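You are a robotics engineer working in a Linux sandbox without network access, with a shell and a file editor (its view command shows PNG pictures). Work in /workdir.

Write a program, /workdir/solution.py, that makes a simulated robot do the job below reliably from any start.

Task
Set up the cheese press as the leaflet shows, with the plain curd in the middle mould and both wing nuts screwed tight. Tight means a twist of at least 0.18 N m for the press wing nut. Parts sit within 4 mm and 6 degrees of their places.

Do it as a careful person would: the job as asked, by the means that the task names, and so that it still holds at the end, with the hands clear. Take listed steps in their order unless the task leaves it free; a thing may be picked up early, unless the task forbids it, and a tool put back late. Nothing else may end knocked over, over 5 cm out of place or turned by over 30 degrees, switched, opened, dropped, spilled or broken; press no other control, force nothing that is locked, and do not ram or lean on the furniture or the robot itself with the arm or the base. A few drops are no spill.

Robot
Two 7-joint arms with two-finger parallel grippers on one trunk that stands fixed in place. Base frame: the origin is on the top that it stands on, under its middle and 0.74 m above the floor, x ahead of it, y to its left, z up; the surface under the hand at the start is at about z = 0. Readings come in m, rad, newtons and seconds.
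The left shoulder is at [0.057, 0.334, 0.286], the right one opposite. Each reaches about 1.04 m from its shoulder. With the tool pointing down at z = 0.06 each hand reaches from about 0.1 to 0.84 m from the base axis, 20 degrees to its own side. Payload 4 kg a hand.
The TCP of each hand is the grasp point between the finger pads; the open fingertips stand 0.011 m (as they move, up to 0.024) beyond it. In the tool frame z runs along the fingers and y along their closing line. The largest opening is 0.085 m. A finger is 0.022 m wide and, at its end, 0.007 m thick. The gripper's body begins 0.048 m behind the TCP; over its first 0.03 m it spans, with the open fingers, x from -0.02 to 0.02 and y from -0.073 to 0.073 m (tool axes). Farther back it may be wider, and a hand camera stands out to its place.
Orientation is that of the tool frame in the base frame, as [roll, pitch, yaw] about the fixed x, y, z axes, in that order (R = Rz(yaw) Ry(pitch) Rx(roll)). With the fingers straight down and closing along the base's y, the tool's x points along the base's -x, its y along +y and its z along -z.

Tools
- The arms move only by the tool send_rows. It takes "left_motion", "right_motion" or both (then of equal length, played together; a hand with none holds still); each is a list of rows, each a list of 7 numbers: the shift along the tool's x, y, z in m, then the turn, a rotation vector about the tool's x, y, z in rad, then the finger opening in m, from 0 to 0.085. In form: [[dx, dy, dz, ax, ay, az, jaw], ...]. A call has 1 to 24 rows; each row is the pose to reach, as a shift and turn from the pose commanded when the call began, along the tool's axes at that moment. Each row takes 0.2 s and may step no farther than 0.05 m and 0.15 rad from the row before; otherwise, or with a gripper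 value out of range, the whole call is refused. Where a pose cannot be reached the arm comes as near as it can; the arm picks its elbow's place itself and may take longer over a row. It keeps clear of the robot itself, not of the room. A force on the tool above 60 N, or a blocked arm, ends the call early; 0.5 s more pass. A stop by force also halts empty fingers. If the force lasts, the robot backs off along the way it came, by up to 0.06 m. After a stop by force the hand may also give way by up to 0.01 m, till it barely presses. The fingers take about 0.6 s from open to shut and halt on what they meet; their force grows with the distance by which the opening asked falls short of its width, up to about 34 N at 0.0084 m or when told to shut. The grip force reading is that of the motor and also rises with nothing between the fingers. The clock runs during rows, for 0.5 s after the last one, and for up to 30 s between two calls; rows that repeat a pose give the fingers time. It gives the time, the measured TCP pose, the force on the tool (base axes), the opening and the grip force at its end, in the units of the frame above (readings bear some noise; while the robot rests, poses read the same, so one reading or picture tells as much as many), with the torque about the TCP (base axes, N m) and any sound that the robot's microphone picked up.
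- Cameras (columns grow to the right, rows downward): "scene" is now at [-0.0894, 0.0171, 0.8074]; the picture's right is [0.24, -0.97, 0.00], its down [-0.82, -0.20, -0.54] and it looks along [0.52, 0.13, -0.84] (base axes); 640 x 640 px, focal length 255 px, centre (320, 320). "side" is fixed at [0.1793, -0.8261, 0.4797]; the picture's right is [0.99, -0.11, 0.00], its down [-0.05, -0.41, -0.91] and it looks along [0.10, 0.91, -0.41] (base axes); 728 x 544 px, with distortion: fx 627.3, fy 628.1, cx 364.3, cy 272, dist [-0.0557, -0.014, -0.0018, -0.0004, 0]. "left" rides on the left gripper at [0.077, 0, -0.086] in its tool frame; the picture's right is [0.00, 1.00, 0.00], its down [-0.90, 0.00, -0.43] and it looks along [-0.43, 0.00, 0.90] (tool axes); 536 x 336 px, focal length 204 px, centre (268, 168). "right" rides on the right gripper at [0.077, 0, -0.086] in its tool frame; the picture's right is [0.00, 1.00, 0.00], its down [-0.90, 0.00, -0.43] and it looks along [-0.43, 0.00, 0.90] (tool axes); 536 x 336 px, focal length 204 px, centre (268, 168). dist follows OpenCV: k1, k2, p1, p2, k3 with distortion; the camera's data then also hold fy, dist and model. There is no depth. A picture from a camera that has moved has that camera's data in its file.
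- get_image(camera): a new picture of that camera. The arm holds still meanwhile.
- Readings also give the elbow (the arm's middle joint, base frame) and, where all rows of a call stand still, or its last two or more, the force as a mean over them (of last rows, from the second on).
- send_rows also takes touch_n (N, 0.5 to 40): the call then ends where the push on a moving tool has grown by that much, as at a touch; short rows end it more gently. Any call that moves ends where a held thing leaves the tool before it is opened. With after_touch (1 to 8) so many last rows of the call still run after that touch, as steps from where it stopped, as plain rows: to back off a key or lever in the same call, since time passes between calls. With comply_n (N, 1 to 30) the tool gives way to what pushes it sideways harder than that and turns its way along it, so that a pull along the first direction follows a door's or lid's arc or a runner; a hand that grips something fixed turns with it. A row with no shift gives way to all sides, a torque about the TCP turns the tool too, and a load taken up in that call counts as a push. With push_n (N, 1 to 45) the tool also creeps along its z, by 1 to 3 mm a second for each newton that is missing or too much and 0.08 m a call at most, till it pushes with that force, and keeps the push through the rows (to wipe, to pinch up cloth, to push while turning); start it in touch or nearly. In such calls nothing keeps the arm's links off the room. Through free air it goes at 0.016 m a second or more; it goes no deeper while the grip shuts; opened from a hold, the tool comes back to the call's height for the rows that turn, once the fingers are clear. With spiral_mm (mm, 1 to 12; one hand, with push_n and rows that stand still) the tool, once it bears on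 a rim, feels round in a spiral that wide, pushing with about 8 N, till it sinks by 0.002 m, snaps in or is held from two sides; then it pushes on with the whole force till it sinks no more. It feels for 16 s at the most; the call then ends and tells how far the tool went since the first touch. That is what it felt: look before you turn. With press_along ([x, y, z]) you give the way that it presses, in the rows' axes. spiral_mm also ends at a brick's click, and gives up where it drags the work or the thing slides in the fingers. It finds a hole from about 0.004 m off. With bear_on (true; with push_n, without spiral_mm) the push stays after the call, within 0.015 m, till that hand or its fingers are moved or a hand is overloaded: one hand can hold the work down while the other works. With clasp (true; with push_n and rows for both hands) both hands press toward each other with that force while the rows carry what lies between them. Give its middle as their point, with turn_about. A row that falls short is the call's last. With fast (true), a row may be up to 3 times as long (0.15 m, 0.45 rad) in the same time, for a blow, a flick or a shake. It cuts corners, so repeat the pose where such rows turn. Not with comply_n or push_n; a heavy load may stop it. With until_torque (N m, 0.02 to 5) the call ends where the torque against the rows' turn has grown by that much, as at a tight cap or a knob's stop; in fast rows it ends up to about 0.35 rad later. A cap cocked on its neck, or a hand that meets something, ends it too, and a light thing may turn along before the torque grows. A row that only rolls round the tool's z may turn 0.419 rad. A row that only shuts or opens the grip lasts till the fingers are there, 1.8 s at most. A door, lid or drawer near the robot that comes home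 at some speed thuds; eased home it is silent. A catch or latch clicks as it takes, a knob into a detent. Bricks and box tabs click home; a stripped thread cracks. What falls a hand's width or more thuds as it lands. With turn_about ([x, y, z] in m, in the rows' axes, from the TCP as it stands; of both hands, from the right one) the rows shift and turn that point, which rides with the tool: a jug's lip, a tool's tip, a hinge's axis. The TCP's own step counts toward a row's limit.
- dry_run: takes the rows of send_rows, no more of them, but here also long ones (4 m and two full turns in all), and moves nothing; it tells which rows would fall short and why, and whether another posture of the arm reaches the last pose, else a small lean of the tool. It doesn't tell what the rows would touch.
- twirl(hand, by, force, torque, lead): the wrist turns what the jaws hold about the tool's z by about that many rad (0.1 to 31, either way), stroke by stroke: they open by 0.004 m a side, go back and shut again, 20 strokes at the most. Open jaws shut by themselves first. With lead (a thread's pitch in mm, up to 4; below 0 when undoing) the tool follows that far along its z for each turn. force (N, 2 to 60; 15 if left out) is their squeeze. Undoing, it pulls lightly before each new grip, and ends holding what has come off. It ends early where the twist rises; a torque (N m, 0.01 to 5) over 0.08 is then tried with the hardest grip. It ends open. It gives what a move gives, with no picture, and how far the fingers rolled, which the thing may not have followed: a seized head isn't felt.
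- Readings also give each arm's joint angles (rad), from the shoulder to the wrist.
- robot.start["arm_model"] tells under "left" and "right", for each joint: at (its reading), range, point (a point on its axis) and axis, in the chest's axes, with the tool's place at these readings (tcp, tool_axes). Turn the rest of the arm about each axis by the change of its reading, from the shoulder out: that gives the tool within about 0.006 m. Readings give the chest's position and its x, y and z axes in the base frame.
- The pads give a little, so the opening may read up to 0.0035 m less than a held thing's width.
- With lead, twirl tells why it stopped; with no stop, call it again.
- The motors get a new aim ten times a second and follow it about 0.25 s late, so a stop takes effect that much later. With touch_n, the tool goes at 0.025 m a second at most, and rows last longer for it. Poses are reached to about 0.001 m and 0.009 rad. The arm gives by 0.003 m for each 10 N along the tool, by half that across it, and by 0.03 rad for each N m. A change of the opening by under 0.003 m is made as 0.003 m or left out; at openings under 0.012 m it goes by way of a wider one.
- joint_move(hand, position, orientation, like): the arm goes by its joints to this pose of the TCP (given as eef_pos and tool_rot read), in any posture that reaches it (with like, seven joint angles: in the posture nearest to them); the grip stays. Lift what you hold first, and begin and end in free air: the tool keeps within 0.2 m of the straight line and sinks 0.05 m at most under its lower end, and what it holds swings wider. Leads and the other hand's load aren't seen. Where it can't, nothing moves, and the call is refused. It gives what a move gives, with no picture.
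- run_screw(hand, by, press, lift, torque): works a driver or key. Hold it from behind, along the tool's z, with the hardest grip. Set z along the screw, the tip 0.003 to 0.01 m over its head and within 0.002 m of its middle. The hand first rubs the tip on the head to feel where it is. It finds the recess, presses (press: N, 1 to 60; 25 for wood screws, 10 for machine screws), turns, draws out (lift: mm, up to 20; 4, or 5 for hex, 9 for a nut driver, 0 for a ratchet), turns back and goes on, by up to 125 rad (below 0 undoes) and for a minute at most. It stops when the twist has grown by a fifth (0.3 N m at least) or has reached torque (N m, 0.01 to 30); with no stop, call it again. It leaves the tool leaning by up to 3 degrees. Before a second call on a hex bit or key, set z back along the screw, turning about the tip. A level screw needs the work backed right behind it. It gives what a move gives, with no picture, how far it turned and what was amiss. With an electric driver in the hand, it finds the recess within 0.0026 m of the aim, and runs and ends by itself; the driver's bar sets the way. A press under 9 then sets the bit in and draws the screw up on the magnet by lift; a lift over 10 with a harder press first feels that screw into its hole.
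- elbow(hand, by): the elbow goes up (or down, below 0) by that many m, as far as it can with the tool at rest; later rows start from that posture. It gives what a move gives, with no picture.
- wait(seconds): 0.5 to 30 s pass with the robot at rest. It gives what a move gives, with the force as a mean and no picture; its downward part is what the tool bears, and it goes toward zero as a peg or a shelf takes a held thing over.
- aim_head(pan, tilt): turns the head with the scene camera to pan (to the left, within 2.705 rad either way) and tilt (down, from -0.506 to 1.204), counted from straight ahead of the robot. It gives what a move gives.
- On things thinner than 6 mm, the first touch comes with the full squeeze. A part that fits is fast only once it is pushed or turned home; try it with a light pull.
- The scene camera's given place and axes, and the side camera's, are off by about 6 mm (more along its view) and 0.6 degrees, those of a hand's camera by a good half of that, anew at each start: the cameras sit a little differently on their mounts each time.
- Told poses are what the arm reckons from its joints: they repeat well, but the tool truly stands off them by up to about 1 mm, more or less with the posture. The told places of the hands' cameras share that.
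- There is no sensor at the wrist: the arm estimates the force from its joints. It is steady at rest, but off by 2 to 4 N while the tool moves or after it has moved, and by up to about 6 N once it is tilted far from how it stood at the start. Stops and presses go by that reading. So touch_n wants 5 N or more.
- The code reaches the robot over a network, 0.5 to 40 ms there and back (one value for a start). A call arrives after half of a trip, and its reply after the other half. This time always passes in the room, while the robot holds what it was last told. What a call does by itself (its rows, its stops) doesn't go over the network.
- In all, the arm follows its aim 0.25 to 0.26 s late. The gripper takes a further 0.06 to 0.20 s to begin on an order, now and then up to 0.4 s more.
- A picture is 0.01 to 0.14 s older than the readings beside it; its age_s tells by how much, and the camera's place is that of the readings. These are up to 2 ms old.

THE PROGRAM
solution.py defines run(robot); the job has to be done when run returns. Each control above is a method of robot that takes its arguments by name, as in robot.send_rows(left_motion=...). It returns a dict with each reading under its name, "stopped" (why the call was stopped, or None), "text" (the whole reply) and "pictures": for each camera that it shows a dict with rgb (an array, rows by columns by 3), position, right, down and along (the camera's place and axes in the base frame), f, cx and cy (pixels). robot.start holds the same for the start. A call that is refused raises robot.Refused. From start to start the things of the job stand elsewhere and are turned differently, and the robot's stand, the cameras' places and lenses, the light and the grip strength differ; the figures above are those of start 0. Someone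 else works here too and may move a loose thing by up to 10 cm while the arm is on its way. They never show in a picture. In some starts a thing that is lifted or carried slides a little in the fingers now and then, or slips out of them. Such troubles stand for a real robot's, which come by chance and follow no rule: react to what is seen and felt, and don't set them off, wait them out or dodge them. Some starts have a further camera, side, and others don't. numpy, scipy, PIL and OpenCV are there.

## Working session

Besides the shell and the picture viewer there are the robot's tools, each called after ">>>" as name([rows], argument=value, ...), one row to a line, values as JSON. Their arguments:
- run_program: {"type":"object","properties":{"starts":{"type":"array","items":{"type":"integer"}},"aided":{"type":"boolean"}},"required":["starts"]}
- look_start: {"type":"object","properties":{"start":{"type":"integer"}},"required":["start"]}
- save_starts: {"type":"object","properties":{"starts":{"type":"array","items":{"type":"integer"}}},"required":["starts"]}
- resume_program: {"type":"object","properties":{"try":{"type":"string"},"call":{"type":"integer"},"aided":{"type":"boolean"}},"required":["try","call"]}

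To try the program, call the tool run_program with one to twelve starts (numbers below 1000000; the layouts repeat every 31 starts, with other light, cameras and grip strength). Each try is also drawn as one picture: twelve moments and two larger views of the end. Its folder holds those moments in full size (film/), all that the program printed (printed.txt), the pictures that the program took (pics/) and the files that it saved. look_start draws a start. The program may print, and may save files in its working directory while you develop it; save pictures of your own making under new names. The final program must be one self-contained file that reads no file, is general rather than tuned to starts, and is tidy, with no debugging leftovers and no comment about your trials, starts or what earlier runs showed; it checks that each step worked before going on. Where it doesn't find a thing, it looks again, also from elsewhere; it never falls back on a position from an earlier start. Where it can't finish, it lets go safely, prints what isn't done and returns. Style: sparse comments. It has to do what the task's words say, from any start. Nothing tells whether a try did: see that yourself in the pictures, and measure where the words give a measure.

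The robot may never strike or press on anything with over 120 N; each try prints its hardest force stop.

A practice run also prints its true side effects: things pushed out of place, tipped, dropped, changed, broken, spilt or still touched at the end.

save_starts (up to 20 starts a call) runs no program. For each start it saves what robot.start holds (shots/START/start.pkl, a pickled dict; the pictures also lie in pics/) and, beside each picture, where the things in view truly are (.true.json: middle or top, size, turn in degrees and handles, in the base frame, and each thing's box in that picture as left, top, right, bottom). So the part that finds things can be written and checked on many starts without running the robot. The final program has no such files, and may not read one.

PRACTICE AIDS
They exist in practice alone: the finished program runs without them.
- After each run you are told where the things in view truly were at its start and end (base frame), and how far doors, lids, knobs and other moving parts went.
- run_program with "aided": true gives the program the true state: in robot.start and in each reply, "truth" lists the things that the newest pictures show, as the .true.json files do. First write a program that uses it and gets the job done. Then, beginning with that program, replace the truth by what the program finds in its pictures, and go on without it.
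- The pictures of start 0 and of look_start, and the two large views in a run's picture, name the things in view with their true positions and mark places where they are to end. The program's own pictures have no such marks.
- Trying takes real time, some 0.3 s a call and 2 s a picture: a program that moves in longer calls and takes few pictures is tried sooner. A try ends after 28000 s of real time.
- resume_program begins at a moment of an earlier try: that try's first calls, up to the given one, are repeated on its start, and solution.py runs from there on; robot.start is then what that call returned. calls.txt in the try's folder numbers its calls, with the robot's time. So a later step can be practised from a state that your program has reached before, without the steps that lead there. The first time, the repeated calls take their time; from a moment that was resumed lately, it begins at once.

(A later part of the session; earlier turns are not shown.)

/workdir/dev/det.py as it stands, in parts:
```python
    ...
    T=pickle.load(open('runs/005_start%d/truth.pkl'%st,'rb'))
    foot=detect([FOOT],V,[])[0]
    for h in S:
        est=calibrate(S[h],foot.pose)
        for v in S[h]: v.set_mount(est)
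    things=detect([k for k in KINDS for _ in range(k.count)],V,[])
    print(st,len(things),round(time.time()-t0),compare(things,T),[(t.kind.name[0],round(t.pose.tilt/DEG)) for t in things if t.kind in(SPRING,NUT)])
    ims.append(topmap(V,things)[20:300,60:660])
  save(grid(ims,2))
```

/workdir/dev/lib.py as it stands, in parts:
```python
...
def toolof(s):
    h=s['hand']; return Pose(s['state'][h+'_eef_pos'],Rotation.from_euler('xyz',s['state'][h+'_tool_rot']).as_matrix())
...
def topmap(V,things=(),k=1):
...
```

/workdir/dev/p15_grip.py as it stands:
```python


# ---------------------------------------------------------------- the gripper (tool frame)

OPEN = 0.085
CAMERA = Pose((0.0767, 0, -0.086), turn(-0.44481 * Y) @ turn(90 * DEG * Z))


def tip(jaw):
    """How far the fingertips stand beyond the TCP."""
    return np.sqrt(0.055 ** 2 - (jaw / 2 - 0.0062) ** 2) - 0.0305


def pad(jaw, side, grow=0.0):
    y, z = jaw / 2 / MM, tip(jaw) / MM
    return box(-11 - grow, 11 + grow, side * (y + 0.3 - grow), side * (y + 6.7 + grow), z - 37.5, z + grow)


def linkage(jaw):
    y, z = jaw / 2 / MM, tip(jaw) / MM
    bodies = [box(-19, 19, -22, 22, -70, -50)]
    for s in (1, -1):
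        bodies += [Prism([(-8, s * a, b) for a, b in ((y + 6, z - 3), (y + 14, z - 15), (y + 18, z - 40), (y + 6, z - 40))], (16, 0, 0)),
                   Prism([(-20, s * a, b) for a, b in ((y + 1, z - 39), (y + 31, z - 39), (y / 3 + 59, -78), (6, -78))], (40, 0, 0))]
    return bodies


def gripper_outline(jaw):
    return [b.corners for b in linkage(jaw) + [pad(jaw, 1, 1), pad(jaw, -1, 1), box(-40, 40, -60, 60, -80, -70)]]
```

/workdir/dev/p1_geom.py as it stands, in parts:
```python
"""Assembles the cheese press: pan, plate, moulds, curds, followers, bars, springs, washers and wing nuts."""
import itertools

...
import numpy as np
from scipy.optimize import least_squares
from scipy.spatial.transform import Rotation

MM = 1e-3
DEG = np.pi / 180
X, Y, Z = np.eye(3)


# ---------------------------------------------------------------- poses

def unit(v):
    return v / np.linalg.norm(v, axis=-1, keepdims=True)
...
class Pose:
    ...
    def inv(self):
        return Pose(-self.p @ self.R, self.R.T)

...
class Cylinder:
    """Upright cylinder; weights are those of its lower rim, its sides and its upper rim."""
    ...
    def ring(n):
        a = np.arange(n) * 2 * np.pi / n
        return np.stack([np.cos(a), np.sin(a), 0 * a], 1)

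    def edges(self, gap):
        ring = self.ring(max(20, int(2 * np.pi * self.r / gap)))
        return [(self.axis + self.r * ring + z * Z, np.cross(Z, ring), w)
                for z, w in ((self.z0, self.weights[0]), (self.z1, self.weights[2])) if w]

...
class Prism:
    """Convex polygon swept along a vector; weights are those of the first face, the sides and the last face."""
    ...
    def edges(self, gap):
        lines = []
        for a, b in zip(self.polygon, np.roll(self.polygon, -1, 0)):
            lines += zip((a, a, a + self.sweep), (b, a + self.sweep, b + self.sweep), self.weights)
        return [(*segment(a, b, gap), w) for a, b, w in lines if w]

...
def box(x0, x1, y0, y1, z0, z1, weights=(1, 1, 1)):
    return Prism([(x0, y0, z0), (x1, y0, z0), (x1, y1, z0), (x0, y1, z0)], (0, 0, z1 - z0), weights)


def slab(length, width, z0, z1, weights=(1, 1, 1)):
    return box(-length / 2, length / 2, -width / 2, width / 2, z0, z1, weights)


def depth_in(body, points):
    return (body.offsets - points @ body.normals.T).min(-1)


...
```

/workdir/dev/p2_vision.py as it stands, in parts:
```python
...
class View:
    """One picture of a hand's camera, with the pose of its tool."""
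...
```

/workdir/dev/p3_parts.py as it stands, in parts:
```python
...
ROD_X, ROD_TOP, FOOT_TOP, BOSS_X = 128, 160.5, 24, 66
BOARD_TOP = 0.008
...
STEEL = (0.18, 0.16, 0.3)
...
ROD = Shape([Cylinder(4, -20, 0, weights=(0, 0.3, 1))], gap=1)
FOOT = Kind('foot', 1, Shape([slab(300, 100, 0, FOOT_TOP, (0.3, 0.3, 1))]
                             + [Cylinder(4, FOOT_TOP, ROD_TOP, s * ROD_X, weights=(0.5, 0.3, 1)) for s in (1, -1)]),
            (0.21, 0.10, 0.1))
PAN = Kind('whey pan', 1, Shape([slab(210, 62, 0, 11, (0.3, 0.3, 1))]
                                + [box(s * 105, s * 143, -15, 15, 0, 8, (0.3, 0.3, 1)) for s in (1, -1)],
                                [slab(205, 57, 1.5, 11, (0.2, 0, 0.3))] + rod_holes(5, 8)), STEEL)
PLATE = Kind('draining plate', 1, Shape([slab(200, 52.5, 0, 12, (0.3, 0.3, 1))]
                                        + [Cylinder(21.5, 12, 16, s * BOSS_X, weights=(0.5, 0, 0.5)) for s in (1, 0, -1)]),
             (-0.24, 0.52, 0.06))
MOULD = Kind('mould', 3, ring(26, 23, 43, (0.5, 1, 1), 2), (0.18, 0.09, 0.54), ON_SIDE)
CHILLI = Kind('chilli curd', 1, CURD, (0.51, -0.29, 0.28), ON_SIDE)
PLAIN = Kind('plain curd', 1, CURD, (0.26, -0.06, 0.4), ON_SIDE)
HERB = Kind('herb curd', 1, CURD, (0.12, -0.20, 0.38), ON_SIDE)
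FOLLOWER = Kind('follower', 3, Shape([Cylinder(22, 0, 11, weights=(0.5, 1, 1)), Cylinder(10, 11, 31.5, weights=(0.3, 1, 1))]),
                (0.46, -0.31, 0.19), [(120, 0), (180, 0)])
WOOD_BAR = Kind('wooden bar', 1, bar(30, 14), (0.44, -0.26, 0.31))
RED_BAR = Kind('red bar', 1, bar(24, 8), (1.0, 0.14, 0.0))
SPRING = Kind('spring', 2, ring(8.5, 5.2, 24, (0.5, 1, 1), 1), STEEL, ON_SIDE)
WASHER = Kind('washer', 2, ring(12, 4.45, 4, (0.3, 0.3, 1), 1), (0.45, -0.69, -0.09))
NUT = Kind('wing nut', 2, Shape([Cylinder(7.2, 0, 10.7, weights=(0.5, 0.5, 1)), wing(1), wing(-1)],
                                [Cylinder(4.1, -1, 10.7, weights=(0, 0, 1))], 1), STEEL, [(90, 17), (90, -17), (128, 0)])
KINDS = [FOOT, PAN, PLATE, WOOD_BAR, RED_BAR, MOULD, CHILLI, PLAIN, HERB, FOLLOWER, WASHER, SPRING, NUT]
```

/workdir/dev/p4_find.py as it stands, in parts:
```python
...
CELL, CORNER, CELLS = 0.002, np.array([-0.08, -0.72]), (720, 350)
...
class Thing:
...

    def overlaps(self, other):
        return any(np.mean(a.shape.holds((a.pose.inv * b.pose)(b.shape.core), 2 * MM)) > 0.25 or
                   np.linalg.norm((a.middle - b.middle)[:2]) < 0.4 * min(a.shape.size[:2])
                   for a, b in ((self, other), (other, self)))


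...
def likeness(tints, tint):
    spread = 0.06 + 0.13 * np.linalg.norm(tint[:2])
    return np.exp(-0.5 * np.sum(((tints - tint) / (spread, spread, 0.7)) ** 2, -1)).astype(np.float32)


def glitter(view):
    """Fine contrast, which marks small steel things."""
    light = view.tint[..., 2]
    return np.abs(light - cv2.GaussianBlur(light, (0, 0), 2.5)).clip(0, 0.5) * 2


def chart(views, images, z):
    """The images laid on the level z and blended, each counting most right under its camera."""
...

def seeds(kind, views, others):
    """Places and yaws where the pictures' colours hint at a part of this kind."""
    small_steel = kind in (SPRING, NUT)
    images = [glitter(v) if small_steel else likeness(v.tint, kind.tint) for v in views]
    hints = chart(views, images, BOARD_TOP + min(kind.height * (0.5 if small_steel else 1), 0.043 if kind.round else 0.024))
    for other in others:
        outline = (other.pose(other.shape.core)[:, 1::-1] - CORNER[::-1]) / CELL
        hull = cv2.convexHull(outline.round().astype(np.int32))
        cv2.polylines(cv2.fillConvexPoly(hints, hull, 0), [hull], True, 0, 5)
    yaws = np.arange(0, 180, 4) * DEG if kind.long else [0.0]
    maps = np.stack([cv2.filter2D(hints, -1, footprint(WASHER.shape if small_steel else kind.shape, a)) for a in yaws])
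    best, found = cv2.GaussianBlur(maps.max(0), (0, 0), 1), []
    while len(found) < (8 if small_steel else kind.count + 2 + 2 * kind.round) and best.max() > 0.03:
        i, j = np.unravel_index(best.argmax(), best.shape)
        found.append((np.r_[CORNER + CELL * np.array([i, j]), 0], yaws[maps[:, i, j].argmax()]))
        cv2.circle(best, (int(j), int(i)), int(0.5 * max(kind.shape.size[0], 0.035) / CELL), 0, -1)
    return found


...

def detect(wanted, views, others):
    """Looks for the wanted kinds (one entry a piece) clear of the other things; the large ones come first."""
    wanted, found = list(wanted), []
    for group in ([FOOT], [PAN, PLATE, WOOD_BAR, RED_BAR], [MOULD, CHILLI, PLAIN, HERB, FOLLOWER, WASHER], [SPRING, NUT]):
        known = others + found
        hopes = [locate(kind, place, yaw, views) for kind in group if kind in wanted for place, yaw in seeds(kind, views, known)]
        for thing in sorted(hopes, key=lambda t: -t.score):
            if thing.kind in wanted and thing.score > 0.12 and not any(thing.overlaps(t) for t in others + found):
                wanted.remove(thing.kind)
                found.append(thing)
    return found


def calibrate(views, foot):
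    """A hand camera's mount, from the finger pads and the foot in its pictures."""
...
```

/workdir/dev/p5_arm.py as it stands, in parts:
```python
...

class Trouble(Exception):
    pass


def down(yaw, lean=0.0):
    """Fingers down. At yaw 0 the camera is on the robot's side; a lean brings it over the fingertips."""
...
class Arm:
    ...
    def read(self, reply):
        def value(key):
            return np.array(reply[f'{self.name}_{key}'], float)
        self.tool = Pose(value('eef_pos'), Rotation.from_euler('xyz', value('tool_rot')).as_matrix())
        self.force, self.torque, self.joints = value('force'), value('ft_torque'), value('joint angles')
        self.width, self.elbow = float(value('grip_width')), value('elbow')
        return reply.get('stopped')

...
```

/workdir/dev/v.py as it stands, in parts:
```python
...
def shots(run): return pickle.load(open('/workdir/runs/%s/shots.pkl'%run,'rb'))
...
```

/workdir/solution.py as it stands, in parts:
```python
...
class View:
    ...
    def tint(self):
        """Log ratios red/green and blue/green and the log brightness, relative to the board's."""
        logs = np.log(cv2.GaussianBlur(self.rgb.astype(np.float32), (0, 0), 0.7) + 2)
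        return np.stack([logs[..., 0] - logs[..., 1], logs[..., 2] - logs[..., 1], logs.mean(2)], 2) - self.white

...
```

```bash
cd /workdir; python - <<'EOF'
s=open('dev/p3_parts.py').read()
s=s.replace("slab(300, 100, 0, FOOT_TOP, (0.3, 0.3, 1))","slab(298.6, 98.6, 0, FOOT_TOP - 0.7, (0.3, 0.3, 1))")
s+='''
# The width between the pads, then the ways to hold it, best first: the lean of the tool (degrees), the height of the
# fingertips over the part's underside and their distance from its middle toward the camera (mm).
HOLDS = {PAN: (62, [(25, 1.2, 15)]),
         PLATE: (52.5, [(0, 6, 0), (15, 4.5, 0)]),
         MOULD: (52, [(15, 20, 0), (0, 22, 0), (-20, 20, 0), (30, 20, 0)]),
         FOLLOWER: (20, [(15, 15, 0), (0, 16, 0), (-20, 15, 0), (30, 15, 0)]),
         WOOD_BAR: (30, [(30, -3, 8), (30, 1.2, 8)]),
         RED_BAR: (24, [(30, -6, 8), (30, 1.2, 8)]),
         SPRING: (17, [(20, 6, 0), (0, 8, 0), (-20, 6, 0)]),
         WASHER: (24, [(0, 0.6, 0)]),
         NUT: (14.4, [(0, 1.5, 0)])}
HOLDS.update({curd: (42, [(0, 12, 0), (15, 10, 0), (-15, 10, 0)]) for curd in (CHILLI, PLAIN, HERB)})
'''
open('dev/p3_parts.py','w').write(s)

s=open('dev/p15_grip.py').read()
s+='''

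@functools.lru_cache(maxsize=40)
def gripper_points(jaw):
    """Points all over the hand and wrist, for keeping them clear of things."""
    bodies = linkage(jaw) + [pad(jaw, 1, 0.3), pad(jaw, -1, 0.3), box(62, 92, -14, 14, -104, -73), box(30, 75, -12, 12, -125, -88),
                             box(30, 72, -46, 46, -165, -128)]
    points = [part[0] for body in bodies for part in body.edges(5 * MM)] + [body.corners for body in bodies]
    rings = [Cylinder.ring(28) * (0.04 if z > -0.09 else 0.05) + z * Z for z in np.arange(-0.075, -0.36, -0.012)]
    return np.vstack(points + rings)
'''
open('dev/p15_grip.py','w').write(s)
s=open('dev/p1_geom.py').read()
s=s.replace("import itertools","import functools\nimport itertools").replace("from scipy.optimize import least_squares\n","")
open('dev/p1_geom.py','w').write(s)

s=open('dev/p4_find.py').read()
s=s.replace('''    def overlaps(self, other):''','''    def distance(self, points):
        local = self.pose.inv(points)
        local = local[np.all(np.abs(local - self.shape.middle) < self.shape.size / 2 + 0.03, 1)]
        return min(-depth_in(s, local).max() for s in self.shape.solids) if len(local) else 0.03

    def overlaps(self, other):''')
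s=s.replace('''def seeds(kind, views, others):''','''def cells_of(points):
    return ((points[..., 1::-1] - CORNER[::-1]) / CELL).round().astype(np.int32)


class Room:
    """What stays as it is: the table, the board, the leaflet behind it, the cloth and the robot's own stands."""

    def __init__(self, views):
        green = chart(views, [likeness(v.tint, np.zeros(3)) for v in views], BOARD_TOP) > 0.3
        green = cv2.morphologyEx(green.astype(np.uint8), cv2.MORPH_OPEN, np.ones((5, 5)))
        _, labels, stats, _ = cv2.connectedComponentsWithStats(green)
        large = np.flatnonzero(stats[1:, cv2.CC_STAT_AREA] > 1500) + 1
        if not len(large):
            raise Trouble('the board is not in sight')
        outline = cv2.boxPoints(cv2.minAreaRect(cv2.findNonZero(np.isin(labels, large).astype(np.uint8))))
        outline = np.c_[outline[:, ::-1] * CELL + CORNER, np.zeros(4)]
        self.board, self.back = Prism(outline / MM, Z * BOARD_TOP / MM), np.sort(outline[:, 0])[2:].mean()
        middle = outline[:, 1].mean() / MM
        self.leaflet = Prism([(self.back / MM + x, middle - 230, z) for x, z in ((8, 0), (200, 0), (200, 300), (55, 300))], Y * 460)
        self.stands = [Cylinder(50, 0, 300), Cylinder(48, 0, 300, 60, 330), Cylinder(48, 0, 300, 60, -330)]
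        red = chart(views, [v.tint[..., 0] - v.tint[..., 2].clip(-9, 0) * 0.1 + v.tint[..., 1].clip(-9, 0) > 0.6 for v in views], 0.02) > 0.5
        cloth = cv2.morphologyEx(red.astype(np.uint8), cv2.MORPH_CLOSE, np.ones((5, 5)))
        cloth = cv2.morphologyEx(cloth, cv2.MORPH_OPEN, cv2.getStructuringElement(cv2.MORPH_ELLIPSE, (25, 25)))
        self.off_cloth = (cv2.distanceTransform(1 - cloth, cv2.DIST_L2, 3).clip(0, 99) - cv2.distanceTransform(cloth, cv2.DIST_L2, 3)) * CELL
        self.open = (self.off_cloth > 0.008).astype(np.uint8)
        self.open[cells_of(X * (self.back + 0.012))[1]:, cells_of(Y * (middle - 230) * MM)[0]:cells_of(Y * (middle + 230) * MM)[0]] = 0
        for stand in self.stands:
            cv2.circle(self.open, cells_of(stand.axis).tolist(), int((stand.r + 0.008) / CELL), 0, -1)

    def level(self, points):
        return BOARD_TOP * (depth_in(self.board, points * (1, 1, 0) + Z * BOARD_TOP / 2) > 0)

    def distance(self, points):
        j, i = cells_of(points).clip(0, np.array(CELLS) - 1).T
        cloth = np.maximum(self.off_cloth[i, j] + 0.4 * (points[:, 2] - 0.03).clip(0), points[:, 2] - 0.11)
        return min(cloth.min(), *(-depth_in(body, points).max() for body in [self.leaflet] + self.stands))


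def seeds(kind, views, others, room):''')
s=s.replace('''    for other in others:
        outline = (other.pose(other.shape.core)[:, 1::-1] - CORNER[::-1]) / CELL
        hull = cv2.convexHull(outline.round().astype(np.int32))
''','''    for other in others:
        corners = other.pose(other.shape.corners)
        hull = cv2.convexHull(cells_of(corners))
''')
s=s.replace("    yaws = np.arange(0, 180, 4)","    hints *= room.open\n    yaws = np.arange(0, 180, 4)")
s=s.replace("def detect(wanted, views, others):","def detect(wanted, views, others, room):").replace("seeds(kind, views, known)]","seeds(kind, views, known, room)]")
s=s.replace("thing.score > 0.12","thing.score > 0.25")
s=s.replace('''    """Fine contrast, which marks small steel things."""
    light = view.tint[..., 2]
    return np.abs(light - cv2.GaussianBlur(light, (0, 0), 2.5)).clip(0, 0.5) * 2''','''    """Fine grey contrast, which marks small steel things."""
    light = view.tint[..., 2]
    grey = np.exp(-np.sum((view.tint[..., :2] - STEEL[:2]) ** 2, 2) / 0.06)
    return np.abs(light - cv2.GaussianBlur(light, (0, 0), 2.5)).clip(0, 0.5) * 3 * grey''')
s=s.replace("best.max() > 0.03","best.max() > 0.015")
open('dev/p4_find.py','w').write(s)
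s=open('dev/p5_arm.py').read()
s=s.replace('''class Trouble(Exception):
    pass


''','')
open('dev/p5_arm.py','w').write(s)
s=open('dev/p1_geom.py').read()
s=s.replace('''X, Y, Z = np.eye(3)
''','''X, Y, Z = np.eye(3)


class Trouble(Exception):
    """A step didn't work."""
''')
open('dev/p1_geom.py','w').write(s)
s=open('dev/det.py').read()
s=s.replace("foot=detect([FOOT],V,[])[0]","room=Room(V); foot=detect([FOOT],V,[],room)[0]").replace("things=detect([k for k in KINDS for _ in range(k.count)],V,[])","room=Room(V); things=detect([k for k in KINDS for _ in range(k.count)],V,[],room)")
s=s.replace("est=calibrate(S[h],foot.pose)","""X2=[View(s,toolof(s),0.085,CAMERA,S[h][0].white) for s in shots('005_start%d'%st) if s['hand']==h and s['name'] in('cal1','cal7') and (st,h) not in ((112,'right'),(28,'right'),(31,'left'))]
        est=calibrate(S[h]+X2,foot.pose)""")
s=s.replace("ims.append(topmap(V,things)[20:300,60:660])","im=topmap(V,things); im[room.open[::-1,::-1]==0]//=2; cv2.polylines(im,[np.array(CELLS,np.int32)-1-cells_of(room.board.polygon)],True,(255,0,255)); ims.append(im[40:330,60:660])")
open('dev/det.py','w').write(s)
EOF
./py dev/det.py
```

```text
24 20 26 [] [('s', 0), ('s', 0), ('w', 90), ('w', 0)]
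28 20 22 ['spring [-1.  -0.8 -1.6] tilt 95/90 s0.49'] [('s', 0), ('w', 0), ('s', 95), ('w', 0)]
31 20 23 [] [('s', 0), ('s', 0), ('w', 0), ('w', 0)]
36 20 19 [] [('s', 0), ('s', 0), ('w', 0), ('w', 0)]
43 19 20 ['follower [306.7 -99.    8.8] tilt 0/0 s0.73'] [('s', 0), ('s', 0), ('w', 0), ('w', 0)]
69 20 25 [] [('s', 0), ('s', 0), ('w', 0), ('w', 0)]
112 20 25 ['follower [0.9 1.3 2.6] tilt 0/0 s0.69', 'follower [ 4.7  2.3 -0.1] tilt 20/0 s0.43', 'follower [4.6 0.8 2.5] tilt 0/0 s0.54'] [('s', 0), ('s', 0), ('w', 0), ('w', 0)]
147 20 22 [] [('s', 0), ('w', 0), ('w', 0), ('s', 0)]
```

```bash
cd /workdir; python -c "
import cv2;i=cv2.imread('pics/a.png');cv2.imwrite('pics/b.png',i[:580])"
```

```text
(no output)
```

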